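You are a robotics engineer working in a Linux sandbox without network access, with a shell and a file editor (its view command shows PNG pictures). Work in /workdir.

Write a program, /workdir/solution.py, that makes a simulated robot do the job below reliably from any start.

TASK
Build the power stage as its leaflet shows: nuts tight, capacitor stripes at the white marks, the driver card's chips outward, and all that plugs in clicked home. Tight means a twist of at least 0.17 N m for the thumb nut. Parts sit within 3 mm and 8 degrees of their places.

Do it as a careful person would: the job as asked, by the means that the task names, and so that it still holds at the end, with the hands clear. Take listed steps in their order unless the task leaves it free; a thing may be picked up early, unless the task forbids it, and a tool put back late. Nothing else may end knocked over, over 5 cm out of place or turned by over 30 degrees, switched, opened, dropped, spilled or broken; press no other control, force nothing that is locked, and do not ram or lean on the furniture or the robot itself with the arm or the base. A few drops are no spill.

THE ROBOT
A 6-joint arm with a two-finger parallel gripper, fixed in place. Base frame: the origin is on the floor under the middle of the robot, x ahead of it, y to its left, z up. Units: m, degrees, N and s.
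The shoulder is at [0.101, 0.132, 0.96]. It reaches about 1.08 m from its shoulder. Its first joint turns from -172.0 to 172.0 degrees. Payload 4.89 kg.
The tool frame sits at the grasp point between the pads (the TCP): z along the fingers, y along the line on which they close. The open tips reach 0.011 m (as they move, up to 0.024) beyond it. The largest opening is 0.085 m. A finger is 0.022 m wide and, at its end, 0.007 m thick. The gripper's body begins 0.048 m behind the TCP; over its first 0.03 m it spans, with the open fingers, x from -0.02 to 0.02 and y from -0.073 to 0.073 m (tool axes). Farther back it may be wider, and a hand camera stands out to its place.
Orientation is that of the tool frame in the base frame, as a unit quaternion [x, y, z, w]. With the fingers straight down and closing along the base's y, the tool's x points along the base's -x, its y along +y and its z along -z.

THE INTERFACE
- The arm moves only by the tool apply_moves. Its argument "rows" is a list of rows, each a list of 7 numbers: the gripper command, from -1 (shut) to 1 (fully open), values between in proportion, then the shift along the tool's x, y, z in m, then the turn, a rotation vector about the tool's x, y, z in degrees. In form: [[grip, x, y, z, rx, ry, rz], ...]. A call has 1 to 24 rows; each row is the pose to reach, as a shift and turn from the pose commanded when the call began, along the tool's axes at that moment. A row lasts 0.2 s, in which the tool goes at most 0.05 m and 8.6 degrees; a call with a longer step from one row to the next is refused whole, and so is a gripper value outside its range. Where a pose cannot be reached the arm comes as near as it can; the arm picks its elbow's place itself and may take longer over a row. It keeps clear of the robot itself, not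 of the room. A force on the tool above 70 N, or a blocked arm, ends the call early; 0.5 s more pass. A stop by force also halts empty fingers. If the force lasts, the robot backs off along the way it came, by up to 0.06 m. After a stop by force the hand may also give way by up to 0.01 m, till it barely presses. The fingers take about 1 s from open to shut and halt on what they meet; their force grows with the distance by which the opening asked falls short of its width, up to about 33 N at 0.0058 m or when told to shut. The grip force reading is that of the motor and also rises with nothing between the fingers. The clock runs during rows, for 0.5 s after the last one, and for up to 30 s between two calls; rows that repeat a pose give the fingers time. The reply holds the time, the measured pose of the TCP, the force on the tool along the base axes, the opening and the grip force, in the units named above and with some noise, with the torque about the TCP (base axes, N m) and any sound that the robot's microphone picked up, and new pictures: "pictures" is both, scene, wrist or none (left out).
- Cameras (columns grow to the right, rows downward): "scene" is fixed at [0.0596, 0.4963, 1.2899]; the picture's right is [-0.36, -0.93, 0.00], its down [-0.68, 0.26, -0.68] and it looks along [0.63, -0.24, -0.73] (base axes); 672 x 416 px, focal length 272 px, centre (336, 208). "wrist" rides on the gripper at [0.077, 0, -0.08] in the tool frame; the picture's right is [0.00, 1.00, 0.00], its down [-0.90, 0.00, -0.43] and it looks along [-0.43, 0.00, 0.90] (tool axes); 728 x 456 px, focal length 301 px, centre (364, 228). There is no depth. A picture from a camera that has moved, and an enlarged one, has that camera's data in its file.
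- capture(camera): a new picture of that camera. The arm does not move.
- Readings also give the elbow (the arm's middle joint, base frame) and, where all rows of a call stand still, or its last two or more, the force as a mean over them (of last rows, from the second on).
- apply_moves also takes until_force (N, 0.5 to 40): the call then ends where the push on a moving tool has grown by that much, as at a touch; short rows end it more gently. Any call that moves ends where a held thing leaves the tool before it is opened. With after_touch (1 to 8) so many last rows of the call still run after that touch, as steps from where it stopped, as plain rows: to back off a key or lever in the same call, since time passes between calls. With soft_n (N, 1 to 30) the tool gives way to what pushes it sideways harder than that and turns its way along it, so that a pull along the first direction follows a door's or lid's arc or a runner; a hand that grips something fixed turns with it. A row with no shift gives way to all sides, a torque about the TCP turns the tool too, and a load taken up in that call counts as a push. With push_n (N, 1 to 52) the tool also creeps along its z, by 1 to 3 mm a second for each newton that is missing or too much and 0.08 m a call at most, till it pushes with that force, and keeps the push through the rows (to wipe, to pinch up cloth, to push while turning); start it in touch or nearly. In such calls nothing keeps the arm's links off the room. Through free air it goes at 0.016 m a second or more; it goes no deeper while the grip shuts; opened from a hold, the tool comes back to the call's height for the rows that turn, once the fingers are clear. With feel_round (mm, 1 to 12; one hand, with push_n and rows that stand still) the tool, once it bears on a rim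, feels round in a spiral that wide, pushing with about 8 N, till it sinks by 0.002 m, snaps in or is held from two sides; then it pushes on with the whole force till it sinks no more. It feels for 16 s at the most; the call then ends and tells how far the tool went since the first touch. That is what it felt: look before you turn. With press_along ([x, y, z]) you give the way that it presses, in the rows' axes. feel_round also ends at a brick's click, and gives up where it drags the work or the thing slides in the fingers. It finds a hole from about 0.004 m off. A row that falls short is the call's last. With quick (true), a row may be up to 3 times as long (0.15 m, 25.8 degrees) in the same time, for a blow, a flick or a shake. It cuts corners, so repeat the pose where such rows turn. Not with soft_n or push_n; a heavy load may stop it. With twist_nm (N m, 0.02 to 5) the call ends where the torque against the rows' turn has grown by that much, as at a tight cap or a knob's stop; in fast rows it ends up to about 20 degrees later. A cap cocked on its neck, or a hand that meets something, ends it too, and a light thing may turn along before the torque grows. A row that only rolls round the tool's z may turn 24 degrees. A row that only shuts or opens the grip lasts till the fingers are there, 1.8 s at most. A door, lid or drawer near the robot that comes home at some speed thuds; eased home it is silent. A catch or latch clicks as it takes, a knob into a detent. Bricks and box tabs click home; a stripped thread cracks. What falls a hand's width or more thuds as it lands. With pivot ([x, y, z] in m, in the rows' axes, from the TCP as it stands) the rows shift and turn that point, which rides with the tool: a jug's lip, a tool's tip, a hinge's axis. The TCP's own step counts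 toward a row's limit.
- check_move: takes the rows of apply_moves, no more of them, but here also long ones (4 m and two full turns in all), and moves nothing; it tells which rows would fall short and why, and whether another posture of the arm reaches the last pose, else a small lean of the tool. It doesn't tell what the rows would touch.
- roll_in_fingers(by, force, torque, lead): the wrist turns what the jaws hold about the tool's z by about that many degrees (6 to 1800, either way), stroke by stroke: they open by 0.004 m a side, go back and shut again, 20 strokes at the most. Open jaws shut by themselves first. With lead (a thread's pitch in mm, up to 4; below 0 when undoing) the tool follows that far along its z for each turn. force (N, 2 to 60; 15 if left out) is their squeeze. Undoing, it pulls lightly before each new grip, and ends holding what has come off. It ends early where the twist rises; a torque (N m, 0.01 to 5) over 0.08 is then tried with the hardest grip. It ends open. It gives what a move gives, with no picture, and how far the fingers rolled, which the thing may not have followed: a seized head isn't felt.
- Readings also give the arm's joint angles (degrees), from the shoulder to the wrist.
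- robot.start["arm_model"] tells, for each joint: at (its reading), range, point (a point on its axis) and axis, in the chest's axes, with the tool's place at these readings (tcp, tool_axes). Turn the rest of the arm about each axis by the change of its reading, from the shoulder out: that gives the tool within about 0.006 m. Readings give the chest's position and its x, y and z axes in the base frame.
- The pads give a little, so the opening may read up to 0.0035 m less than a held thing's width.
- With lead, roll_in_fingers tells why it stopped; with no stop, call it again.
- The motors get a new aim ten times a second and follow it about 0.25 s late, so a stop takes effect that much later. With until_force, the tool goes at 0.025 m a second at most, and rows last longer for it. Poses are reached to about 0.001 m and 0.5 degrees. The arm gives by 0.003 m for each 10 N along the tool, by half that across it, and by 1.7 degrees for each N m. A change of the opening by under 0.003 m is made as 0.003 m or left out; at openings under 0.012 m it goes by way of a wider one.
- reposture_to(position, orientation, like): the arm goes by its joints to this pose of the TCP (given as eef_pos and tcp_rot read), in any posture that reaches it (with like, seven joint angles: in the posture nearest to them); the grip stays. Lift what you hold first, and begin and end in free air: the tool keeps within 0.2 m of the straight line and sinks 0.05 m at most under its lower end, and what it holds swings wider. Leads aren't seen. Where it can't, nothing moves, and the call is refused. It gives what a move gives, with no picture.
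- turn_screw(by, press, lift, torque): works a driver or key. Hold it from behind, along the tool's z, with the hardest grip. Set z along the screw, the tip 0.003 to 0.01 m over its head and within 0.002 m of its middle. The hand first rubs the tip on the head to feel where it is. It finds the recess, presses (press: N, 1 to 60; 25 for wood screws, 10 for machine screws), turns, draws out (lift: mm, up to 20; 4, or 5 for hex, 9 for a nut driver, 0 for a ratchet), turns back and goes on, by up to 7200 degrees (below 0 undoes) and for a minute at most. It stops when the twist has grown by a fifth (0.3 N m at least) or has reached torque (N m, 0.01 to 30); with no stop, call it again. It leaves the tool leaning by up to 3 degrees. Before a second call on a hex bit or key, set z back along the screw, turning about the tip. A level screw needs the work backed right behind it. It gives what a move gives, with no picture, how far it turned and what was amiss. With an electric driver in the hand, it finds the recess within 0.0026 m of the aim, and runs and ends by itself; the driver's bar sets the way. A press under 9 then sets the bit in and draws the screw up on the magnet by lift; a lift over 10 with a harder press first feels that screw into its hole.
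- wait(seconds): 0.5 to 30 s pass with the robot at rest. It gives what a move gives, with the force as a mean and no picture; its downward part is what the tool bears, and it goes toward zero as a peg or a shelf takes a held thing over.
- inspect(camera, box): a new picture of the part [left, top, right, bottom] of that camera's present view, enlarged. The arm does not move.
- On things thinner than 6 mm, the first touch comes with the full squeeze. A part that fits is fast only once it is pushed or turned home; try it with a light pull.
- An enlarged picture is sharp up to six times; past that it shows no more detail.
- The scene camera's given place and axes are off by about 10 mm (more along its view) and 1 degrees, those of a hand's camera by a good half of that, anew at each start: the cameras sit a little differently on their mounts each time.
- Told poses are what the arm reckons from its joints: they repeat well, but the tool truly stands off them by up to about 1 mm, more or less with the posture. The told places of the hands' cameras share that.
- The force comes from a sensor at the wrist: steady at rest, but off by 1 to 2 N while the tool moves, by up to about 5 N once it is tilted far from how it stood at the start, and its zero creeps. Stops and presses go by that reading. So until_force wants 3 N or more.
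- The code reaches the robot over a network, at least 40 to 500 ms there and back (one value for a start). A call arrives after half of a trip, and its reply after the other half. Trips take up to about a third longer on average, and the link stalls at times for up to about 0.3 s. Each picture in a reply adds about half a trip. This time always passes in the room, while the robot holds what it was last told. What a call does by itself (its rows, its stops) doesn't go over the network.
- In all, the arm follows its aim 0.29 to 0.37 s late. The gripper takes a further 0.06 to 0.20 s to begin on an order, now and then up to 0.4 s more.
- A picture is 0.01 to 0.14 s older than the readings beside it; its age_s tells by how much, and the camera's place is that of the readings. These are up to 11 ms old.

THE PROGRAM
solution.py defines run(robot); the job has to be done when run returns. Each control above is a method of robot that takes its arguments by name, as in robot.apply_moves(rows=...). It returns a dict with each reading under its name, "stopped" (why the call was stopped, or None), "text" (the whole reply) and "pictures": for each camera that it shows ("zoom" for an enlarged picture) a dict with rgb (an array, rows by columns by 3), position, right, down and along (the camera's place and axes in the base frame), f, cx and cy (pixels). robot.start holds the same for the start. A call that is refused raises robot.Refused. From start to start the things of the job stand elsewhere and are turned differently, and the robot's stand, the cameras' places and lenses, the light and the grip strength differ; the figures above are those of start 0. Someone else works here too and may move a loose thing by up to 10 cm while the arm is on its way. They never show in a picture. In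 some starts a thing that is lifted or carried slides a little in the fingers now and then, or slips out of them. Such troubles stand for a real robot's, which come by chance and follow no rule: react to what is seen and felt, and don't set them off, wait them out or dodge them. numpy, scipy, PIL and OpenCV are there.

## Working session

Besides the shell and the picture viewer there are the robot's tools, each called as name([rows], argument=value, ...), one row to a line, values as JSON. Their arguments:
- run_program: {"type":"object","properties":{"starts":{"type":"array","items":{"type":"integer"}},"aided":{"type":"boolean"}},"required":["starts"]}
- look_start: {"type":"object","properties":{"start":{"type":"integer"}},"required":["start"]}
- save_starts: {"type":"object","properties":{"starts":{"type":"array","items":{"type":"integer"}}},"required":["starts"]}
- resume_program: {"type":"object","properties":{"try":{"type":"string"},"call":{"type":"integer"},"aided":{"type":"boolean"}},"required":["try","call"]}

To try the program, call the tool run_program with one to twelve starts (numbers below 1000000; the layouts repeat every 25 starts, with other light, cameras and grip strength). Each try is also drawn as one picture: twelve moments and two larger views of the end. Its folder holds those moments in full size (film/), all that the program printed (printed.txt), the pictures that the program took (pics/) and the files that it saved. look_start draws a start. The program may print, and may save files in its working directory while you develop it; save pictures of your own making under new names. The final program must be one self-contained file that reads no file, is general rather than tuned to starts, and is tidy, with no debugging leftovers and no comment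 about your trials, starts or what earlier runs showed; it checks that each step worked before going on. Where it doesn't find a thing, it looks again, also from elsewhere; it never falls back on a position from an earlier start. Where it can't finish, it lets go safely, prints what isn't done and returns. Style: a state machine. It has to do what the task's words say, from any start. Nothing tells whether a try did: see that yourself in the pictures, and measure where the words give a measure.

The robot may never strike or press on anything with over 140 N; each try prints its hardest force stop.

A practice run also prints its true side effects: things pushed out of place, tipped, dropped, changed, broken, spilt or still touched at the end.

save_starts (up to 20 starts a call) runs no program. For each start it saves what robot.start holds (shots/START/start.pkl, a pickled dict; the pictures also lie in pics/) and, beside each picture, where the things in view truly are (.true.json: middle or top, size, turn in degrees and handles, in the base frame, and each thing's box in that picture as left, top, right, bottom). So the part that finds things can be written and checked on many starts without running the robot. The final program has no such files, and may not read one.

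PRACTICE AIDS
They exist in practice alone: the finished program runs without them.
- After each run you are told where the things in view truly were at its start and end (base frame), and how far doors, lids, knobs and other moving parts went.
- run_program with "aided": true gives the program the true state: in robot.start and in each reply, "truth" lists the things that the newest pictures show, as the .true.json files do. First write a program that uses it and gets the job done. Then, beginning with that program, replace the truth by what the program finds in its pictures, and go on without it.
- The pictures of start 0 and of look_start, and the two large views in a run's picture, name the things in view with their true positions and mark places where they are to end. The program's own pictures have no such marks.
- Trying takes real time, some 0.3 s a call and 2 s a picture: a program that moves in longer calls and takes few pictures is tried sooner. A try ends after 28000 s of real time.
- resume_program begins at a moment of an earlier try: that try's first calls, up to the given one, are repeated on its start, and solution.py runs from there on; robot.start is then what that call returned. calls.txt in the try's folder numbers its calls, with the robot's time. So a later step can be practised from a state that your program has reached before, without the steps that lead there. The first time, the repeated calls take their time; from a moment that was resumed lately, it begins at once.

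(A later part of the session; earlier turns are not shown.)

```bash
cd /workdir; cat src/a_geom.py src/b_shapes.py src/c_models.py
```

```text
from dataclasses import dataclass, replace
from enum import Enum, auto
from functools import cached_property, lru_cache

import numpy as np
import cv2
from scipy import ndimage, optimize
from scipy.spatial import ConvexHull, cKDTree
from scipy.spatial.transform import Rotation

# Lengths are in mm and angles in degrees throughout; the robot's metres are converted at the interface.
X, Y, Z = np.eye(3)


# ---------------------------------------------------------------- poses

def unit(v):
    v = np.asarray(v, float)
    return v / np.maximum(np.linalg.norm(v, axis=-1, keepdims=True), 1e-12)


def rot(axis, degrees):
    return Rotation.from_rotvec(unit(axis) * degrees, degrees=True).as_matrix()


def rotvec(R):
    return Rotation.from_matrix(R).as_rotvec(degrees=True)


def pose(p=(0, 0, 0), R=np.eye(3)):
    T = np.eye(4)
    T[:3, :3], T[:3, 3] = R, p
    return T


def twist(x):
    """The pose for a shift x[:3] and a rotation vector x[3:]."""
    return pose(x[:3], Rotation.from_rotvec(x[3:], degrees=True).as_matrix())


def inv(T):
    return pose(-T[:3, :3].T @ T[:3, 3], T[:3, :3].T)


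def apply(T, points):
    return np.asarray(points, float) @ T[:3, :3].T + T[:3, 3]


def shifted(T, by):
    return pose(T[:3, 3] + by, T[:3, :3])


def frame(y, z):
    """The rotation with this z axis and its y axis as near as may be to y."""
    z = unit(z)
    x = unit(np.cross(y, z))
    return np.column_stack([x, np.cross(z, x), z])


def angle(a, b):
    return float(np.degrees(np.arccos(np.clip(unit(a) @ unit(b), -1, 1))))


def gap(A, B):
    """Distance and turn between two poses."""
    return np.linalg.norm(A[:3, 3] - B[:3, 3]), np.linalg.norm(rotvec(A[:3, :3].T @ B[:3, :3]))


def heading(v):
    return float(np.degrees(np.arctan2(v[1], v[0])))


def wrap(a):
    return (a + 180) % 360 - 180


def blend(A, B, share):
    turn = rotvec(A[:3, :3].T @ B[:3, :3])
    return pose(A[:3, 3] + share * (B[:3, 3] - A[:3, 3]), A[:3, :3] @ twist(np.r_[0, 0, 0, turn * share])[:3, :3])


# ---------------------------------------------------------------- kinematics

class Kinematics:
    """Closed-form kinematics of the six-joint arm in its elbow-up, wrist-down posture (base frame)."""

    def __init__(self, start):
        model = start["arm_model"]
        points = np.array(model["point"]) * 1000
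        side = np.array(model["axis"][1])
        flat = lambda v: np.linalg.norm(v - (v @ side) * side)
        self.origin = points[0] + np.array(start["chest position"]) * 1000
        self.upper, self.fore = flat(points[3] - points[1]), flat(points[4] - points[3])
        self.offset = (points[6] - points[0]) @ side
        self.link = np.linalg.norm(points[6] - points[5] - ((points[6] - points[5]) @ model["axis"][6]) * np.array(model["axis"][6]))
        self.hand = (np.array(model["tcp"]) * 1000 - points[5]) @ model["axis"][6]
        self.limits = np.delete(np.array(model["range"]), 2, axis=0)

    def orientation(self, q):
        return rot(Z, q[0]) @ rot(Y, q[1] + q[2] - q[3]) @ rot(X, 90 - q[4]) @ rot(Y, 180) @ rot(Z, q[5])

    def forward(self, q):
        R, plane = self.orientation(q), rot(Z, q[0])
        lean = [rot(Y, a) for a in (q[1], q[1] + q[2], q[1] + q[2] - q[3])]
        wrist = self.upper * lean[0][:, 2] + self.fore * lean[1][:, 2] + self.link * lean[2][:, 0] + self.offset * Y
        return pose(self.origin + plane @ wrist + self.hand * R[:, 2], R)

    def solve(self, T):
        """Joint angles and the places of shoulder, elbow and wrist joints, or None out of reach."""
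        tool = T[:3, 2]
        wrist = T[:3, 3] - self.hand * tool - self.origin
        radius = np.hypot(wrist[0], wrist[1])
        if radius < self.offset + 100:
            return None
        pan = np.arctan2(wrist[1], wrist[0]) - np.arcsin(self.offset / radius)
        out, side = np.array([np.cos(pan), np.sin(pan), 0]), np.array([-np.sin(pan), np.cos(pan), 0])
        link = unit((tool @ out) * Z - tool[2] * out)
        bend = wrist - self.link * link
        r, h = bend @ out, bend[2]
        cosine = (r * r + h * h - self.upper ** 2 - self.fore ** 2) / (2 * self.upper * self.fore)
        if abs(cosine) >= 1:
            return None
        elbow = np.arccos(cosine)
        lift = np.arctan2(r, h) - np.arctan2(self.fore * np.sin(elbow), self.upper + self.fore * cosine)
        pitch = np.arctan2(-link[2], link @ out)
        across = np.array([link[1] * tool[2] - link[2] * tool[1], link[2] * tool[0] - link[0] * tool[2],
                           link[0] * tool[1] - link[1] * tool[0]])
        roll = np.arctan2(T[:3, 0] @ across, -(T[:3, 0] @ link))
        q = np.degrees([pan, lift, elbow, lift + elbow - pitch, np.arccos(np.clip(tool @ side, -1, 1)), roll])
        knee = self.upper * (np.sin(lift) * out + np.cos(lift) * Z)
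        return q, self.origin + np.array([knee, bend - self.offset * side, bend, wrist])


# ---------------------------------------------------------------- shapes

def sphere_points(count):
    k = np.arange(count) + 0.5
    z, turn = 1 - 2 * k / count, np.pi * (1 + 5 ** 0.5) * k
    return np.column_stack([np.sqrt(1 - z * z) * np.cos(turn), np.sqrt(1 - z * z) * np.sin(turn), z])


DIRECTIONS = sphere_points(200)

# Each colour as it looks beside the kitting board: red, green, blue, the spread of its shading, and its sheen.
COLOURS = {"other": (128, 128, 128, 0.5, 0), "board": (144, 137, 114, 0.19, 3), "table": (69, 97, 130, 0.19, 11),
           "metal": (138, 138, 134, 0.33, 25), "green": (25, 92, 53, 0.31, 34), "red": (140, 39, 31, 0.33, 15),
           "blue": (43, 85, 175, 0.27, 16), "brass": (144, 117, 49, 0.37, 20), "white": (228, 228, 218, 0.28, 7),
           "black": (40, 40, 39, 0.4, 22), "pink": (228, 164, 167, 0.13, 7), "copper": (145, 78, 36, 0.36, 16),
           "navy": (35, 47, 92, 0.28, 30), "orange": (208, 101, 24, 0.21, 19), "yellow": (226, 190, 20, 0.31, 21)}
COLOUR_INDEX = {name: i for i, name in enumerate(COLOURS)}


class Solid:
    """A convex piece of one colour. A piece that is not drawn only hides and obstructs."""

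    def __init__(self, points, colour, drawn=True):
        self.points, self.colour, self.drawn = np.array(points, float), colour, drawn
        self.hull = ConvexHull(self.points)
        self.planes = np.unique(self.hull.equations.round(4) + 0.0, axis=0)

    def moved(self, T):
        return Solid(apply(T, self.points), self.colour, self.drawn)

    def edges(self, step):
        """Rows of point, tangent and the two face normals along the edges."""
        rows, normals = [], self.hull.equations[:, :3]
        for i, (corners, beside) in enumerate(zip(self.hull.simplices, self.hull.neighbors)):
            for k, j in enumerate(beside):
                if j > i and normals[i] @ normals[j] < 0.999:
                    a, b = self.points[np.delete(corners, k)]
                    count = max(1, round(np.linalg.norm(b - a) / step))
                    rows += [np.r_[a + (b - a) * (n + 0.5) / count, unit(b - a), normals[i], normals[j]] for n in range(count)]
        return rows

    def surface(self, area, rng):
        """Rows of point and normal, one for so much area."""
        a, b, c = self.points[self.hull.simplices].transpose(1, 0, 2)
        total = np.cumsum(np.linalg.norm(np.cross(b - a, c - a), axis=1) / 2)
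        face = np.searchsorted(total, np.arange(area / 2, total[-1], area))
        s, t = np.sqrt(rng.random((len(face), 1))), (np.arange(len(face))[:, None] * 0.618034) % 1
        return np.hstack([a[face] * (1 - s) + s * (b[face] * (1 - t) + c[face] * t), self.hull.equations[face, :3]])


def box(xs, ys, zs, colour, bevel=0.0, drawn=True):
    low, high = np.array([sorted(r) if np.ndim(r) else (-r, r) for r in (xs, ys, zs)], float).T
    signs = np.array([(i, j, k) for i in (-1, 1) for j in (-1, 1) for k in (-1, 1)])
    cuts = bevel * (1 - np.eye(3)) if bevel else np.zeros((1, 3))
    return Solid(np.vstack([(low + high) / 2 + signs * ((high - low) / 2 - cut) for cut in cuts]), colour, drawn)


def lathe(profile, colour, at=(0, 0), sides=24, drawn=True):
    """A piece turned about z from (radius, z) pairs."""
    turn = np.arange(sides) * 2 * np.pi / sides
    return Solid([(at[0] + r * np.cos(a), at[1] + r * np.sin(a), z) for r, z in profile for a in turn], colour, drawn)


def circle(centre, radius, count=20):
    """Edge rows of a hole's or rim's outline in a face that looks up."""
    turn = (np.arange(count) + 0.5) * 2 * np.pi / count
    return [np.r_[np.array(centre) + radius * np.array([c, s, 0]), -s, c, 0, Z, Z] for c, s in zip(np.cos(turn), np.sin(turn))]


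class Shape:
    """A rigid thing made of solids, with samples of its edges and of its surface."""

    def __init__(self, solids, lines=(), step=2.0):
        self.solids, self.step = solids, step
        self.planes = np.vstack([s.planes for s in solids])
        self.first = np.cumsum([0] + [len(s.planes) for s in solids[:-1]])
        corners = np.vstack([s.points for s in solids])
        self.corners = corners[ConvexHull(corners).vertices]
        self.middle = (corners.min(0) + corners.max(0)) / 2
        self.radius = np.linalg.norm(corners - self.middle, axis=1).max()
        half = np.ptp(corners, axis=0) / 2
        self.levers = np.sqrt((half ** 2).sum() - half ** 2)
        self.lines = list(lines)

    def distance(self, points):
        """How far outside the points lie (a lower bound near corners); below 0 inside."""
        return np.maximum.reduceat(points @ self.planes[:, :3].T + self.planes[:, 3], self.first, axis=1).min(1)

    def hides(self, points, eye):
        """Whether the shape lies between each point and the eye."""
        near = points @ self.planes[:, :3].T + self.planes[:, 3]
        rise = (self.planes[:, :3] @ eye + self.planes[:, 3]) - near
        share = -near / np.where(np.abs(rise) < 1e-9, 1e-9, rise)
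        enter = np.maximum.reduceat(np.where(rise < 0, share, 0), self.first, axis=1)
        leave = np.minimum.reduceat(np.where(rise >= 0, share, 1), self.first, axis=1)
        return (np.maximum(enter, 0) + 0.002 < np.minimum(leave, 1)).any(1)

    @cached_property
    def edges(self):
        """Edge rows, and the solid that each belongs to (-1 for lines on a face)."""
        groups = [s.edges(self.step) if s.drawn else [] for s in self.solids]
        owner = np.array([i for i, rows in enumerate(groups) for _ in rows] + [-1] * len(self.lines))
        rows = np.array(sum(groups, []) + self.lines)
        outside = self.distance(rows[:, :3] + 0.05 * (rows[:, 6:9] + rows[:, 9:])) > -0.1
        return rows[outside], owner[outside]

    @cached_property
    def skin(self):
        """Surface points, their normals and colours, and the area that each stands for."""
        rng = np.random.default_rng(0)
        whole, parts = sum(s.hull.area for s in self.solids), []
        for s in self.solids:
            area = min(whole / 900, s.hull.area / 36)
            parts += [np.r_[row, COLOUR_INDEX[s.colour], area] for row in s.surface(area, rng)]
        rows = np.array(parts)
        rows = rng.permutation(rows[self.distance(rows[:, :3] + 0.06 * rows[:, 3:6]) > 0]).astype(np.float32)
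        return rows[:, :3], rows[:, 3:6], rows[:, 6].astype(int), rows[:, 7]

    @cached_property
    def cloud(self):
        """Points that outline the shape as an obstacle."""
        points = np.vstack([self.edges[0][:, :3], self.skin[0], self.corners])
        return points[np.unique((points / 2.5).round(), axis=0, return_index=True)[1]]

    @cached_property
    def exposure(self):
        """The area that each surface point shows toward each of DIRECTIONS."""
        points, normals, _, area = self.skin
        lifted = points + 0.1 * normals
        return np.array([area * np.maximum(normals @ d, 0) * ~self.hides(lifted, self.middle + 200 * d)
                         for d in DIRECTIONS], np.float32)

    @cached_property
    def least_area(self):
        """An area that the shape shows from nearly every side."""
        return float(np.percentile(self.exposure.sum(1), 15))


class Body:
    """A shape at a pose."""

    def __init__(self, shape, T):
        self.shape, self.T = shape, T

    @property
    def centre(self):
        return apply(self.T, self.shape.middle)

    @property
    def bottom(self):
        return apply(self.T, self.shape.corners)[:, 2].min()

    @property
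    def top(self):
        return apply(self.T, self.shape.corners)[:, 2].max()

    def distance(self, points):
        return self.shape.distance(apply(inv(self.T), points))

    def hides(self, points, eye):
        rays = unit(points - eye)
        near = np.linalg.norm(np.cross(rays, self.centre - eye), axis=1) < self.shape.radius
        hidden, back = np.zeros(len(points), bool), inv(self.T)
        if near.any():
            hidden[near] = self.shape.hides(apply(back, points[near]), apply(back, eye))
        return hidden


# ---------------------------------------------------------------- the kit
# The station frame has its origin on the kitting board under the middle of the chassis,
# x along the chassis from the fan to the transformer, y toward the leaflet and z up.
# Each part's frame has its origin in the middle of its underside.

BOARD_HEIGHT = 750.0
TABLE_TOP, TABLE_EDGE, BASE_TOP, SINK_TOP, PCB_TOP, STUD_TOP = -10.0, -250.0, 6.0, 46.0, 18.0, 66.0
PEGS = [(x, -150) for x in (-170, -120, -70, -20)]
STUDS = [(x, y) for x in (-105, -45) for y in (-40, 40)]
RINGS = [(72, y) for y in (48, 0, -48)]


def socket(at, inner, walls, top, colour):
    (x, y), (a, b), (c, d), zs = at, inner, walls, (PCB_TOP, top)
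    return [box((x + s * a, x + s * (a + c)), (y - b - d, y + b + d), zs, colour, 0.6) for s in (-1, 1)] + \
           [box((x - a - 1, x + a + 1), (y + s * b, y + s * (b + d)), zs, colour, 0.6) for s in (-1, 1)]


def chassis_shape():
    solids = [box(190, 82, (0, BASE_TOP - 0.4), "metal"), box((-145, -5), 56, (5, SINK_TOP), "metal"),
              box((2.3, 186), 78, (16, PCB_TOP), "green")]
    solids += [lathe([(2.45, SINK_TOP), (2.45, STUD_TOP - 1.5), (1.5, STUD_TOP)], "metal", at, 12) for at in STUDS]
    for y, colour in ((12, "red"), (-12, "blue")):
        solids += [lathe([(7.6, PCB_TOP), (7.6, 74.2), (6.7, 75.2)], colour, (15, y), 6),
                   lathe([(2.4, 75), (2.4, 85), (1.2, 87)], "brass", (15, y), 12)]
    solids += [box((94.1, 101.7), (y - 7.5, y + 7.5), (PCB_TOP, PCB_TOP + 0.7), "white") for _, y in RINGS]
    solids += socket((143, -10), (14.4, 11.4), (3.4, 3.4), 26.3, "white")
    solids += socket((143, -58), (30.5, 1.4), (4.4, 4.4), 28.3, "white")
    for s in (-1, 1):
        solids += [box((143 + s * 28.7, 143 + s * 31.5), (19.5, 72.5), (PCB_TOP, 25), "black", 0.6),
                   box((-181, -149), (s * 30.8, s * 33.7), (5, 38), "metal", 0.6)]
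        for t in (-1, 1):
            solids += [box((143 + s * 14.3, 143 + s * 29), (46 + t * 23.7, 46 + t * 26.5), (PCB_TOP, 25), "black", 0.6),
                       box((-165 + t * 13.3, -165 + t * 16), (s * 23, s * 31), (5, 38), "metal", 0.6)]
    rims = [row for at in RINGS for radius in (18, 20.8) for row in circle((*at, 26), radius, 36)]
    return Shape(solids, rims, 3.0)


def bench_shape():
    solids = [box(430, (-200, 130), (TABLE_TOP, 0), "board"), box(750, (TABLE_EDGE, 450), (-40, TABLE_TOP), "table"),
              box((-60, 60), (104, 122), (0, 0.3), "other"), box((275, 345), (58, 72), (0, 10), "black")]
    solids += [lathe([(2.2, 0), (2.2, 12.5)], "metal", at, 8) for at in PEGS]
    solids += [box((x - 3.5, x + 3.5), (y - 9.5, y + 9.5), (0, 6), "black") for x in (70, 160) for y in (-125, -170)]
    solids += [box((x - 11, x + 11), (y - 3, y + 3), (0, 7.8), "black") for x in (-344, -272) for y in (12, 68)]
    return Shape(solids)


def plate_shape():
    return Shape([box(19, 50, (0, 2), "pink")], circle((0, 40, 2), 3.1) + circle((0, -40, 2), 3.1))


def module_shape():
    solids = [box(17, 47, (0, 5), "metal"), box(16.5, 31, (5, 24), "white", 1.2)]
    for y in (-12, 12):
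        solids += [box(8, (y - 6.8, y + 6.8), (24, 27.2), "metal", 0.7),
                   lathe([(2.35, 27), (2.35, 36.2), (1.2, 38.2)], "brass", (0, y), 12)]
    return Shape(solids, circle((0, 40, 5), 3.1) + circle((0, -40, 5), 3.1))


def nut_shape():
    return Shape([lathe([(5.4, 0), (5.4, 30)], "brass"), lathe([(5.05, 40.9), (5.05, 41.2)], "brass"),
                  lathe([(11.3, 30), (12.15, 30.8), (12.15, 40.2), (11.3, 41)], "black")], step=1.5)


def bar_shape(colour):
    return Shape([box(71, 7, (0, 3), "copper")] + [box((x - 12, x + 12), 7, (3, 20.2), colour, 2) for x in (-30, 30)],
                 sum((circle((x, 0, 3), 3.1) for x in (-60, 0, 60)), []))


def capacitor_shape():
    return Shape([lathe([(16.3, 0), (17.5, 1.2), (17.5, 48.8), (16.3, 50)], "navy"), lathe([(13.55, 49.9), (13.55, 50.2)], "metal"),
                  box((17, 17.7), 4.2, (1.7, 49.5), "white"), box((8.3, 17.3), 4.15, (50, 50.55), "white")])


def relay_shape():
    corners = [(i * (14 - c), j * (11 - c), z) for c, z in ((1.2, 0), (0, 1.2), (0, 30)) for i in (-1, 1) for j in (-1, 1)]
    return Shape([Solid(corners, "orange"), box(10.5, 7.2, (30, 30.35), "orange")], step=1.5)


def transformer_shape():
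    return Shape([box(28, 23, (0, 7), "black"), box(27.7, 10, (7, 55.8), "black", 1), box(18.3, 21, (16.7, 46.3), "yellow", 5)])


def card_shape():
    solids = [box(30, 1, (0, 52), "green")] + [box(xs, (-1, -4), (33, 45.5), "black", 0.7) for xs in ((-26, 0), (8, 24))]
    solids += [box((x - 6.1, x + 6.1), (-1, -4), (15.4, 28.2), colour, 0.8) for x, colour in ((-19, "yellow"), (0, "red"), (19, "yellow"))]
    return Shape(solids)


def fan_shape():
    faces = [pose((0, 0, 30), rot(Y, turn)) for turn in (90, -90)]
    hubs = [lathe([(7, 12.4), (7, 12.6)], "white").moved(T) for T in faces]
    rims = [np.r_[apply(T, row[:3]), (row[3:].reshape(3, 3) @ T[:3, :3].T).ravel()] for T in faces for row in circle((0, 0, 12.5), 27.2, 40)]
    return Shape([box(12.5, 30, (0, 60), "black"), *hubs], rims)


@dataclass
class Kind:
    shape: Shape
    mark: tuple             # colours by which it is spotted, and the width of that patch
    lookalikes: np.ndarray  # turns about its middle after which it looks much the same


def turns(*pairs):
    """All products of turns about the given axes by the given angles."""
    products = [np.eye(3)]
    for axis, angles in pairs:
        products = [R @ rot(axis, a) for R in products for a in angles]
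    return np.array(products)


HALVES, QUARTERS = (0, 180), (0, 90, 180, 270)
KINDS = {
    "transformer": Kind(transformer_shape(), (["yellow"], 30), turns((Y, QUARTERS))),
    "card": Kind(card_shape(), (["green"], 25), turns((Y, QUARTERS), (Z, HALVES))),
    "capacitor": Kind(capacitor_shape(), (["navy"], 35), turns((X, HALVES), (Z, range(0, 360, 30)))),
    "module": Kind(module_shape(), (["white"], 35), turns((Y, QUARTERS))),
    "plate": Kind(plate_shape(), (["pink"], 38), turns((Y, HALVES))),
    "red bar": Kind(bar_shape("red"), (["red"], 18), turns((X, QUARTERS))),
    "blue bar": Kind(bar_shape("blue"), (["blue"], 18), turns((X, QUARTERS))),
    "fan": Kind(fan_shape(), (["black"], 40), turns((Y, (0, 90)))),
    "relay": Kind(relay_shape(), (["orange"], 28), turns((Z, (0, 90)), (X, (0, 90)), (Y, (0, 90)))),
    "nut": Kind(nut_shape(), (["black", "brass"], 22), turns((X, HALVES))),
}
CHASSIS, BENCH = Body(chassis_shape(), np.eye(4)), Body(bench_shape(), np.eye(4))

# The turns about its middle after which a part does its duty just as well.
SAME = {kind: turns((Z, HALVES)) for kind in KINDS} | {
    "plate": turns((Z, HALVES), (Y, HALVES)), "fan": turns((Z, HALVES), (X, QUARTERS)),
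    "nut": turns((Z, range(0, 360, 15))), "capacitor": turns(), "card": turns()}


@lru_cache
def equivalents(kind):
    middle = KINDS[kind].shape.middle
    return [pose(middle, R) @ pose(-middle) for R in SAME[kind]]


class Part(Body):
    """A part of the kit, with the measures of its last fit."""

    def __init__(self, kind, T):
        super().__init__(KINDS[kind].shape, T)
        self.kind = kind
        self.edges = self.colour = self.area = self.score = 0.0
        self.sunk = False

    @property
    def plain(self):
        """Whether the pictures leave no doubt that it is there."""
        return self.edges > 0.45 and self.colour > 0.5 and self.area > 0.4 * self.shape.least_area and not self.sunk


@dataclass(eq=False)
class Seat:
    kind: str
    place: tuple
    lead: float         # how far above its place the part meets what guides it
    rest: float = 1.5   # how far above its place a light push leaves it
    clicks: bool = True
    part: Part = None
    steps: int = 0


SEATS = [*(Seat("plate", (x, 0, SINK_TOP), 20, 4.5, False) for x in (-105, -45)),
         *(Seat("module", (x, 0, SINK_TOP + 2), 18, 0, False) for x in (-105, -45)),
         *(Seat("nut", (x, y, SINK_TOP + 7), 13, 5, False) for x, y in STUDS),
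         Seat("red bar", (-45, 12, 75.2), 12), Seat("blue bar", (-45, -12, 75.2), 12),
         *(Seat("capacitor", (x, y, PCB_TOP), 8) for x, y in RINGS),
         Seat("relay", (143, -10, PCB_TOP), 8.3), Seat("transformer", (143, 46, PCB_TOP), 7),
         Seat("card", (143, -58, PCB_TOP), 10.3), Seat("fan", (-165, 0, BASE_TOP), 32, 0, False)]
```

```bash
cd /workdir; cat src/d_vision.py src/e_find.py
```

```text
# ---------------------------------------------------------------- pictures

class View:
    """A picture, with the pose T of its camera (x right, y down, z along) and the pose that the robot told."""

    def __init__(self, picture):
        self.rgb, self.f = np.ascontiguousarray(picture["rgb"], np.uint8), picture["f"]
        self.principal = np.array([picture["cx"], picture["cy"]]) - 0.5
        self.size = np.array(self.rgb.shape[1::-1])
        axes = np.column_stack([picture[k] for k in ("right", "down", "along")])
        self.T = self.told = pose(np.array(picture["position"]) * 1000, Rotation.from_matrix(axes).as_matrix())
        self.hand, self.likelihood = [], None

    @property
    def eye(self):
        return self.T[:3, 3]

    def project(self, points):
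        """Pixels and depths of points."""
        seen = (points - self.eye) @ self.T[:3, :3]
        depth = np.maximum(seen[..., 2], 1.0)
        return self.principal + self.f * seen[..., :2] / depth[..., None], depth

    def shows(self, pixels, margin=0):
        return ((pixels >= margin) & (pixels <= self.size - 1 - margin)).all(-1)

    def margin(self, point):
        """How far inside the picture's border a point lies, in mm."""
        pixel, depth = self.project(point)
        return float(min(*pixel, *(self.size - pixel)) * depth / self.f)

    def frames(self, body):
        return self.margin(body.centre) > 0.5 * body.shape.radius

    def rays(self, pixels):
        """The step for each mm of depth behind the pixels."""
        return (pixels - self.principal) / self.f @ self.T[:3, :2].T + self.T[:3, 2]

    def on_level(self, pixels, z):
        rays = self.rays(pixels)
        return self.eye + rays * ((z - self.eye[2]) / np.minimum(rays[..., 2:], -1e-3))

    @cached_property
    def features(self):
        """Brightness and two colour differences, on a log scale."""
        red, green, blue = cv2.split(np.log(cv2.GaussianBlur(self.rgb.astype(np.float32), (0, 0), 0.8) + 25))
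        return cv2.merge([(red + green + blue) * 0.27, (red - green) * 1.2, (blue - green) * 1.2])

    def render(self, bodies):
        """Depth and colour index of the bodies and of the robot's hand, at half the picture's size."""
        columns, rows = self.size // 2
        u = ((2 * np.arange(columns) + 0.5 - self.principal[0]) / self.f).astype(np.float32)
        v = ((2 * np.arange(rows) + 0.5 - self.principal[1]) / self.f).astype(np.float32)
        nearness, colour = np.full((rows, columns), 1e-5, np.float32), np.full((rows, columns), COLOUR_INDEX["other"])
        for body in [*bodies, *self.hand]:
            T = inv(self.T) @ body.T
            for solid in body.shape.solids:
                points, window = apply(T, solid.points), np.s_[:, :]
                if points[:, 2].min() > 1:
                    pixels = (self.principal + self.f * points[:, :2] / points[:, 2:]) / 2
                    (left, top), (right, bottom) = np.clip([pixels.min(0), pixels.max(0) + 2], 0, (columns, rows)).astype(int)
                    window = np.s_[top:bottom, left:right]
                planes = solid.planes @ inv(T)
                front = planes[:, 3] > 0
                if not nearness[window].size or not front.any():
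                    continue
                a, b, c = (-planes[:, :3] / (planes[:, 3:] + 1e-9)).T.astype(np.float32)[:, :, None, None]
                cuts = a * u[window[1]] + (b * v[window[0], None] + c)
                entry = cuts[front].min(0)
                hit = (entry > cuts[~front].max(0)) & (entry > nearness[window])
                nearness[window][hit], colour[window][hit] = entry[hit], COLOUR_INDEX[solid.colour]
        return 1 / nearness, colour


def lookup(image, pixels):
    """Values of a half-size image at pixels of the whole picture."""
    column = np.clip((pixels[..., 0] + 0.5) * 0.5, 0, image.shape[1] - 1).astype(np.int32)
    row = np.clip((pixels[..., 1] + 0.5) * 0.5, 0, image.shape[0] - 1).astype(np.int32)
    return image[row, column]


# ---------------------------------------------------------------- fitting by edges

class Outline:
    """The edges of a body that a view should show, to be matched with those of its picture."""

    def __init__(self, view, body, depth=None):
        self.view, self.body = view, body
        rows, owner = body.shape.edges
        toward = apply(inv(body.T), view.eye) - rows[:, :3]
        first, second = (toward * rows[:, 6:9]).sum(1) > 0, (toward * rows[:, 9:]).sum(1) > 0
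        crease = ((rows[:, 6:9] * rows[:, 9:]).sum(1) < 0.5) | (owner < 0)
        rows = rows[(first != second) | (first & second & crease)]
        lifted = apply(body.T, rows[:, :3] + 0.03 * (rows[:, 6:9] + rows[:, 9:]))
        pixels, far = view.project(lifted)
        seen = view.shows(pixels, 4)
        if depth is not None:
            seen &= lookup(depth, pixels) > far - 4
        seen[seen] = ~body.hides(lifted[seen], view.eye)
        self.rows = rows[seen]

    def match(self, reach):
        """For each edge point: its place, the way across the edge, the offset found that way, and a weight."""
        view, T = self.view, self.body.T
        points = apply(T, self.rows[:, :3])
        if not len(points):
            return points, points, np.zeros(0), np.zeros(0)
        pixels, depth = view.project(points)
        along = unit(view.project(points + 0.1 * self.rows[:, 3:6] @ T[:3, :3].T)[0] - pixels)
        across, scale = along[:, ::-1] * (1, -1), depth / view.f
        span = min(int(2.2 * reach / np.median(scale)), 60) + 3
        steps, profile = np.arange(-span, span + 1), 0
        for side in (-1.5, 0, 1.5):
            at = (pixels[:, None] + steps[:, None] * across[:, None] + side * along[:, None]).astype(np.float32)
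            profile += cv2.remap(view.features, at, None, cv2.INTER_LINEAR, borderMode=cv2.BORDER_REPLICATE) / 3
        slope = np.linalg.norm(profile[:, 2:] - profile[:, :-2], axis=2)
        before, here, after = slope[:, :-2], slope[:, 1:-1], slope[:, 2:]
        merit = (here >= after) * (here > before) * np.sqrt(here) * np.exp(-0.5 * (steps[2:-2] * scale[:, None] / reach) ** 2)
        best = np.arange(len(points)), merit.argmax(1)
        bend = np.minimum(before[best] - 2 * here[best] + after[best], -1e-6)
        offset = steps[2:-2][best[1]] + np.clip(0.5 * (before[best] - after[best]) / bend, -0.5, 0.5)
        weight = np.clip((here[best] - 0.03) / 0.12, 0, 1) * (merit[best] > 0)
        way = np.column_stack([across, -((pixels - view.principal) * across).sum(1) / view.f]) @ view.T[:3, :3].T
        return points, way, offset * scale, weight


def jacobian(points, way, centre):
    """How far points move along their ways with a twist about the centre."""
    return np.hstack([way, np.radians(np.cross(points - centre, way))])


def robust_step(A, offset, weight, reach, stiffness, slack=0):
    """The step that best takes up the offsets, against springs that are stretched by slack already."""
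    x = np.zeros(A.shape[1])
    for _ in range(4):
        w = weight / (1 + ((offset - A @ x) / (0.5 * reach)) ** 2)
        x = np.linalg.solve(A.T @ (A * w[:, None]) + stiffness, A.T @ (w * offset) - stiffness @ (slack + 0 * x))
    return x


def fit_edges(body, views, depths=None, reaches=(2, 2, 1.5, 1, 1, 0.6, 0.6, 0.4), prior=None):
    """Moves the body onto its edges in the views; returns the share of the edges that were met.

    A prior is the expected pose with the stiffness that holds the body to it.
    """
    for k, reach in enumerate(reaches):
        if k % 3 == 0:
            outlines = [Outline(view, body, depth) for view, depth in zip(views, depths or [None] * len(views))]
        points, way, offset, weight = map(np.concatenate, zip(*(outline.match(reach) for outline in outlines)))
        if len(points) < 12:
            return 0.0
        centre, stiffness, slack = body.centre, np.diag([0.3] * 3 + [0.03] * 3), 0
        if prior:
            expected, stiffness = prior
            slack = np.r_[centre - apply(expected, body.shape.middle), rotvec(body.T[:3, :3] @ expected[:3, :3].T)]
        step = robust_step(jacobian(points, way, centre), offset, weight, reach, stiffness, slack)
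        body.T = pose(centre) @ twist(step) @ pose(-centre) @ body.T
    return float(np.mean(weight * (np.abs(offset) < max(0.45, reaches[-1]))))


def calibrate(views, station, mount):
    """The station's pose and the correction of the camera's mount, from views that each stand fitted to the chassis."""
    marks = np.array([(x, y, 30) for x in (-150, 180) for y in (-70, 70)])

    def unpack(x):
        return station @ twist(np.r_[x[:3], 0, 0, x[3]]), mount @ twist(x[4:])

    def misfit(x):
        place, correction = unpack(x)
        errors = [(apply(inv(view.told @ correction) @ place, marks) - apply(inv(view.T), marks)) * (1, 1, 0.4) for view in views]
        return np.r_[np.ravel(errors), 0.02 * x[4:], place[2, 3] - BOARD_HEIGHT]

    result = optimize.least_squares(misfit, np.zeros(10), loss="soft_l1", f_scale=0.4)
    return *unpack(result.x), float(np.sqrt(np.mean(result.fun ** 2)))


# ---------------------------------------------------------------- fitting by colour

SHADES = 44


def shade_cells(rgb):
    """Index into a table over all colours, with finer steps in the dark."""
    cell = (np.clip(rgb / 256, 0, 0.999) ** 0.75 * SHADES).astype(int)
    return (cell[..., 0] * SHADES + cell[..., 1]) * SHADES + cell[..., 2]


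def colour_table(light):
    """How likely each cell is for each colour, under a light that scales red, green and blue."""
    rng, table, count = np.random.default_rng(0), [], 20000
    shade, tint = rng.normal(size=(count, 1)), np.exp(rng.normal(0, 0.015, (count, 3)))
    glare, wash = rng.exponential(1, (count, 1)), rng.random((count, 1))
    for *rgb, spread, sheen in COLOURS.values():
        drawn = np.hypot(rgb * tint * np.maximum(1 + spread * shade, 0.1), sheen * glare) * light
        top = drawn.max(1, keepdims=True)
        drawn += (top - drawn) * np.clip((top - 163) / 320, 0, 1) * wash
        drawn = np.minimum(drawn, 203 + 52 * np.tanh(np.maximum(drawn - 203, 0) / 52))
        counts = np.bincount(shade_cells(drawn), minlength=SHADES ** 3).astype(np.float32) / count
        table.append(ndimage.gaussian_filter(counts.reshape((SHADES,) * 3), 0.7).ravel())
    table[COLOUR_INDEX["other"]] = np.mean(table[1:], axis=0)
    return np.column_stack(table) + 1e-7


def lighting(rgb, expected):
    """The light in a picture, judged by the known surfaces in it."""
    ratios = [rgb[expected == COLOUR_INDEX["board"]] / (150, 143, 120), rgb[expected == COLOUR_INDEX["table"]] / (77, 105, 138)]
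    if sum(map(len, ratios)) < 1500:
        ratios.append(rgb[expected == COLOUR_INDEX["metal"]] / (170, 171, 170))
    ratios = np.vstack(ratios) + 0.01
    level = ratios.mean(1)
    plain = np.abs(np.log(ratios / level[:, None])).max(1) < 0.15
    if plain.sum() < 200:
        return np.ones(3)
    return np.median(ratios[plain] / level[plain, None], axis=0) * np.percentile(level[plain], 60)


class Evidence:
    """For each pixel of a view, how much better each colour explains it than the known bodies do."""

    def __init__(self, view, known):
        self.view = view
        self.depth, expected = view.render(known)
        if view.likelihood is None:
            rgb = cv2.resize(view.rgb, expected.shape[::-1], interpolation=cv2.INTER_AREA)
            view.likelihood = colour_table(lighting(rgb, expected))[shade_cells(rgb)]
        prior = cv2.blur(np.eye(len(COLOURS), dtype=np.float32)[expected], (3, 3)) + 0.01
        self.gain = np.clip(np.log(view.likelihood / (prior * view.likelihood).sum(2, keepdims=True)), -3, 3)

    def weigh(self, shape, R, p, count, focus):
        """The evidence for the shape at each of the poses R, p, and the area on which it rests (mm2 at the focus)."""
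        view = self.view
        points, _, colours, _ = shape.skin
        toward = np.einsum("nji,nj->ni", R, view.eye - p) - shape.middle
        area = shape.exposure[(toward @ DIRECTIONS.T).argmax(1), :count] * max(len(points) / count, 1)
        turn = (view.T[:3, :3].T @ R).astype(np.float32)
        seen = (turn @ points[:count].T) + ((p - view.eye) @ view.T[:3, :3]).astype(np.float32)[:, :, None]
        depth = np.maximum(seen[:, 2], 20)
        rows, columns = self.depth.shape
        column, row = [(seen[:, k] / depth * (view.f / 2) + np.float32(view.principal[k] / 2 + 0.25)).astype(np.int32) for k in (0, 1)]
        inside = (column > 0) & (column < columns) & (row > 0) & (row < rows)
        pixel = (row * columns + column) * inside
        area *= inside * (depth < self.depth.ravel()[pixel] + 6) * (np.float32(view.project(focus)[1]) / depth) ** 2
        return (area * self.gain.ravel()[pixel * len(COLOURS) + colours[:count]]).sum(1), area.sum(1)

    def blobs(self, colours, width):
        """Pixels at the middles of patches of these colours, about so many mm wide, the plainest first."""
        strength = np.maximum(self.gain[..., [COLOUR_INDEX[c] for c in colours]].max(2), 0) * (self.depth > 150)
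        size = width * self.view.f / 2 / np.median(self.depth)
        strength = cv2.GaussianBlur(strength, (0, 0), size / 3) - 0.8 * cv2.blur(strength, (int(5 * size),) * 2)
        rows, columns = np.nonzero((strength == ndimage.maximum_filter(strength, int(size) + 2)) & (strength > 0.5))
        return [(strength[r, c], np.array([2 * c + 0.5, 2 * r + 0.5])) for r, c in zip(rows, columns)]


def ground_level(points, wider=0.0):
    """The height of the table, the board or the chassis under the points, with each step taken so much wider."""
    x, y = points[..., 0], points[..., 1]
    level = np.where((np.abs(x) < 430 + wider) & (np.abs(y + 35) < 165 + wider), 0, TABLE_TOP)
    level = np.where((np.abs(x) < 190 + wider) & (np.abs(y) < 82 + wider), np.where(x > 2 - wider, PCB_TOP, BASE_TOP), level)
    return np.where((np.abs(x + 75) < 70 + wider) & (np.abs(y) < 56 + wider), SINK_TOP, level)


def clearance(shape, R, p, wider=0.0):
    """How far the shape floats over the ground at each of the poses."""
    points = shape.corners[::1 + len(shape.corners) // 40] @ R.transpose(0, 2, 1) + p[:, None]
    return (points[..., 2] - ground_level(points, wider)).min(1)


SIDES = np.array([rot(X, a) for a in QUARTERS] + [rot(Y, a) for a in (90, -90)])


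def label_contrast(T, views):
    """How much paler the middle of a relay's top is than its border; None where no view shows that end."""
    facing = [unit(view.eye - apply(T, 30 * Z)) @ T[:3, 2] for view in views]
    if max(facing) < 0.22:
        return None
    view, along = views[int(np.argmax(facing))], np.linspace(-1, 1, 11)
    inner, outer = [[(9 * a, s * y, 30) for a in along for s in (-1, 1)] + [(s * x, 5.6 * a, 30) for a in along for s in (-1, 1)]
                    for x, y in ((9, 5.6), (11.8, 8.6))]
    shades = cv2.remap(view.features, view.project(apply(T, [inner, outer]))[0].astype(np.float32), None, cv2.INTER_LINEAR)
    return float(np.median((shades[0] - shades[1]) @ (1, -1, 0)))


class Search:
    """Fits one kind of part to the evidence of a few views."""

    def __init__(self, kind, evidence):
        self.kind, self.shape, self.evidence = kind, KINDS[kind].shape, evidence
        self.views, self.depths = [e.view for e in evidence], [e.depth for e in evidence]
        self.rng = np.random.default_rng(0)

    def merit(self, R, p, focus, count=2000):
        evidence, area = np.sum([e.weigh(self.shape, R, p, count, focus) for e in self.evidence], axis=0)
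        lift = clearance(self.shape, R, p)
        return evidence - area * np.minimum(0.03 * np.maximum(lift - 9, 0) + 0.1 * np.maximum(-lift - 2, 0), 0.8), area

    def seeds(self):
        """Places worth a search, each with the view that shows it, the likeliest first."""
        found, seeds = [], []
        for e in self.evidence:
            for strength, pixel in e.blobs(*KINDS[self.kind].mark):
                behind = e.view.eye + e.view.rays(pixel) * lookup(e.depth, pixel)
                place = e.view.on_level(pixel, np.clip(behind[2], TABLE_TOP, 80) + 15)
                astray = not (-500 < place[0] < 560 and -225 < place[1] < 160)
                found.append((strength * (0.2 if astray else 1) + 0.002 * min(e.view.margin(place), 100), place, e.view))
        for _, place, view in sorted(found, key=lambda f: -f[0]):
            if within_bench(place) and all(np.linalg.norm(place - other) > 18 for other, _ in seeds):
                seeds.append((place, view))
        return seeds

    def climb(self, R, centre, focus, schedule, level=False):
        """Improves the best of the poses by ever smaller random steps, or only by slides if level; the best comes first."""
        middle, rng = self.shape.middle, self.rng
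        for keep, children, step, count in schedule:
            R, centre = np.repeat(R[:keep], children, 0), np.repeat(centre[:keep], children, 0)
            size = step * rng.random((len(R), 1)) * (np.arange(len(R))[:, None] % children > 0)
            turn, shift = rng.normal(size=(2, len(R), 3)) * size * (rng.random((2, len(R), 3)) < 0.6)
            if level:
                R = Rotation.from_rotvec(turn * Z * 1.5 / self.shape.radius).as_matrix() @ R
            else:
                R = R @ Rotation.from_rotvec(turn * 1.5 / np.maximum(self.shape.levers, 12)).as_matrix()
            centre = centre + shift * (1, 1, not level)
            merit = self.merit(R, centre - R @ middle, focus, count)[0].reshape(-1, children)
            best = (merit.argmax(1) + np.arange(len(merit)) * children)[np.argsort(-merit.max(1))]
            R, centre = R[best], centre[best]
        return R, centre

    def parts(self, R, centre):
        return [Part(self.kind, pose(c - r @ self.shape.middle, r)) for r, c in zip(R, centre)]

    def scatter(self, R, place):
        """Centres that put the turned shape on the ground where the first view shows the place; the best comes first."""
        rng, shape = self.rng, self.shape
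        marked = shape.skin[0][np.isin(shape.skin[2], [COLOUR_INDEX[c] for c in KINDS[self.kind].mark[0]])]
        anchor = 0.7 * marked[rng.integers(0, len(marked), len(R))] + 0.3 * marked.mean(0)
        p = place + rng.normal(0, 3, (len(R), 3)) - np.einsum("nij,nj->ni", R, anchor)
        ray = unit(place - self.views[0].eye)
        p -= np.clip(clearance(shape, R, p), -45, 45)[:, None] * ray / ray[2]
        p[:, 2] -= clearance(shape, R, p)
        order = np.argsort(-self.merit(R, p, place, 160)[0])
        return R[order], (p + R @ shape.middle)[order]

    def rough(self, place):
        """Parts near the place that suit the colours, lying on each of their sides or askew, the best first."""
        def spin(count, lean):
            angles = np.column_stack([self.rng.uniform(0, 7, count), self.rng.normal(0, lean, count), self.rng.uniform(0, 7, count)])
            return Rotation.from_euler("ZXZ", angles).as_matrix()

        found = [self.climb(*self.scatter(spin(400, 0) @ side, place), place, [(8, 10, 6, 160)] * 2 + [(3, 16, 4, 300)] * 2, True)
                 for side in SIDES]
        askew = self.scatter(spin(1000, 0.25) @ SIDES[self.rng.integers(0, 6, 1000)], place)
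        askew = self.climb(*askew, place, [(24, 10, 6, 160)] * 3 + [(8, 16, 4, 300)] * 2)
        R, centre = (np.concatenate([best[k][:1] for best in found] + [askew[k][:2]]) for k in (0, 1))
        return self.parts(*self.climb(R, centre, place, [(8, 16, 3, 300)] * 2 + [(6, 16, 2, 600)] * 2))

    def grain(self, part):
        """The size of a pixel at the part."""
        return max(view.project(part.centre)[1] / view.f for view in self.views)

    def refine(self, part, reaches=(2.5, 2, 1.5, 1.5, 1, 1, 0.7, 0.5)):
        fit_edges(part, self.views, self.depths, np.maximum(reaches, 0.75 * self.grain(part)))
        return self.rate(part)

    def rate(self, part):
        """Notes on the part the share of its edges that are met and how well its colours agree."""
        grain = self.grain(part)
        part.edges = fit_edges(Body(self.shape, part.T), self.views, self.depths, (max(0.7, 1.1 * grain),))
        merit, area = self.merit(part.T[None, :3, :3], part.T[None, :3, 3], part.centre)
        part.area, part.colour = area[0], merit[0] / max(area[0], 1)
        length = sum(len(Outline(e.view, part, e.depth).rows) for e in self.evidence) * self.shape.step
        part.sunk = clearance(self.shape, part.T[None, :3, :3], part.T[None, :3, 3], -8)[0] < -3 - 5 * grain
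        part.score = merit[0] + (part.edges - 0.4) * 24 * length - 3 * area[0] * part.sunk
        return part

    def best_of(self, parts, *reaches):
        return max((self.refine(part, *reaches) for part in parts), key=lambda part: part.score)

    def polish(self, part):
        """The best fit among the part's pose and those that could be mistaken for it."""
        R, centre = part.T[:3, :3] @ KINDS[self.kind].lookalikes, part.centre
        rivals = self.parts(*self.climb(R, np.tile(centre, (len(R), 1)), centre, [(len(R), 16, 2, 600)] * 3))
        part = self.best_of([part, *rivals])
        if part.edges < 0.85:
            tipped = [part.T[:3, :3] @ rot(axis, a) for axis in (X, Y, Z) for a in (-20, 20)]
            part = self.best_of([part] + self.parts(tipped, [part.centre] * len(tipped)))
        part.T = max((part.T @ S for S in equivalents(self.kind)), key=lambda T: round(T[2, 2], 3))
        return self.label_up(part) if self.kind == "relay" else part

    def label_up(self, relay):
        """The relay turned so that its top is the end that bears the label."""
        poses = [relay.T @ pose(15 * Z, rot(Y, quarter)) @ pose(-15 * Z) for quarter in QUARTERS]
        contrasts = [label_contrast(T, self.views) for T in poses]
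        plainest = int(np.argmax([contrast or 0 for contrast in contrasts]))
        if (contrasts[plainest] or 0) > 0.08:
            return self.refine(Part("relay", poses[plainest]))
        return relay if contrasts[0] is None else self.refine(Part("relay", poses[2]))

    def find(self, place):
        """The part near the place, or None."""
        parts = self.rough(place)
        if self.merit(parts[0].T[None, :3, :3], parts[0].T[None, :3, 3], place)[0][0] <= 0:
            return None
        part = self.best_of(parts, (3, 3, 2, 1.5, 1, 1))
        if part.edges < 0.25 or part.colour < 0.1:
            return None
        part = self.polish(part)
        return part if part.plain and within_bench(part.centre) else None


def within_bench(place):
    return abs(place[0]) < 680 and TABLE_EDGE + 6 < place[1] < (150 if abs(place[0]) < 240 else 300)


class Stock:
    """The parts that lie loose and those that are mounted, as the pictures last showed them."""

    def __init__(self, loose=(), mounted=()):
        self.loose, self.mounted = list(loose), list(mounted)

    def bodies(self, without=None):
        return [body for body in (BENCH, CHASSIS, *self.mounted, *self.loose) if body is not without]

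    def room(self, without=None):
        return Room(self.bodies(without))

    def missing(self, kind):
        return sum(seat.kind == kind for seat in SEATS) - sum(part.kind == kind for part in self.loose + self.mounted)

    def search(self, kind, views, without=None):
        return Search(kind, [Evidence(view, self.bodies(without)) for view in views])

    def confirm(self, part, views):
        """Fits a loose part anew where the views show it, and strikes it off if it is no longer there."""
        views = [view for view in views if view.frames(part)]
        if not views:
            return
        fresh = self.search(part.kind, views, part).refine(Part(part.kind, part.T), (3, 3, 2, 1.5, 1, 1, 0.7, 0.5))
        if not fresh.plain and fresh.area > 0.5 * len(views) * part.shape.least_area:
            self.loose.remove(part)
        elif fresh.plain and (len(views) > 1 or np.linalg.norm(fresh.centre - part.centre) > 3):
            part.T = fresh.T

    def seek(self, kind, views):
        """Looks for those parts of a kind that are not accounted for."""
        search, failures = self.search(kind, views), 0
        for place, view in search.seeds():
            if any(part.distance(place[None])[0] < 4 for part in self.loose if part.kind == kind):
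                continue
            showing = sorted(search.evidence, key=lambda e: (e.view is not view, -e.view.margin(place)))
            part = Search(kind, showing[:1] + [e for e in showing[1:3] if e.view.margin(place) > -10]).find(place)
            if part and all(other.distance(part.centre[None])[0] > 1 for other in self.loose + self.mounted):
                self.loose.append(part)
                search = self.search(kind, views)
            else:
                failures += 1
            if self.missing(kind) <= 0 or failures > 7:
                return

    def update(self, views, fresh=None):
        for part in [part for part in self.loose if part is not fresh]:
            self.confirm(part, views)
        for kind in KINDS:
            if self.missing(kind) > 0:
                self.seek(kind, views)
```

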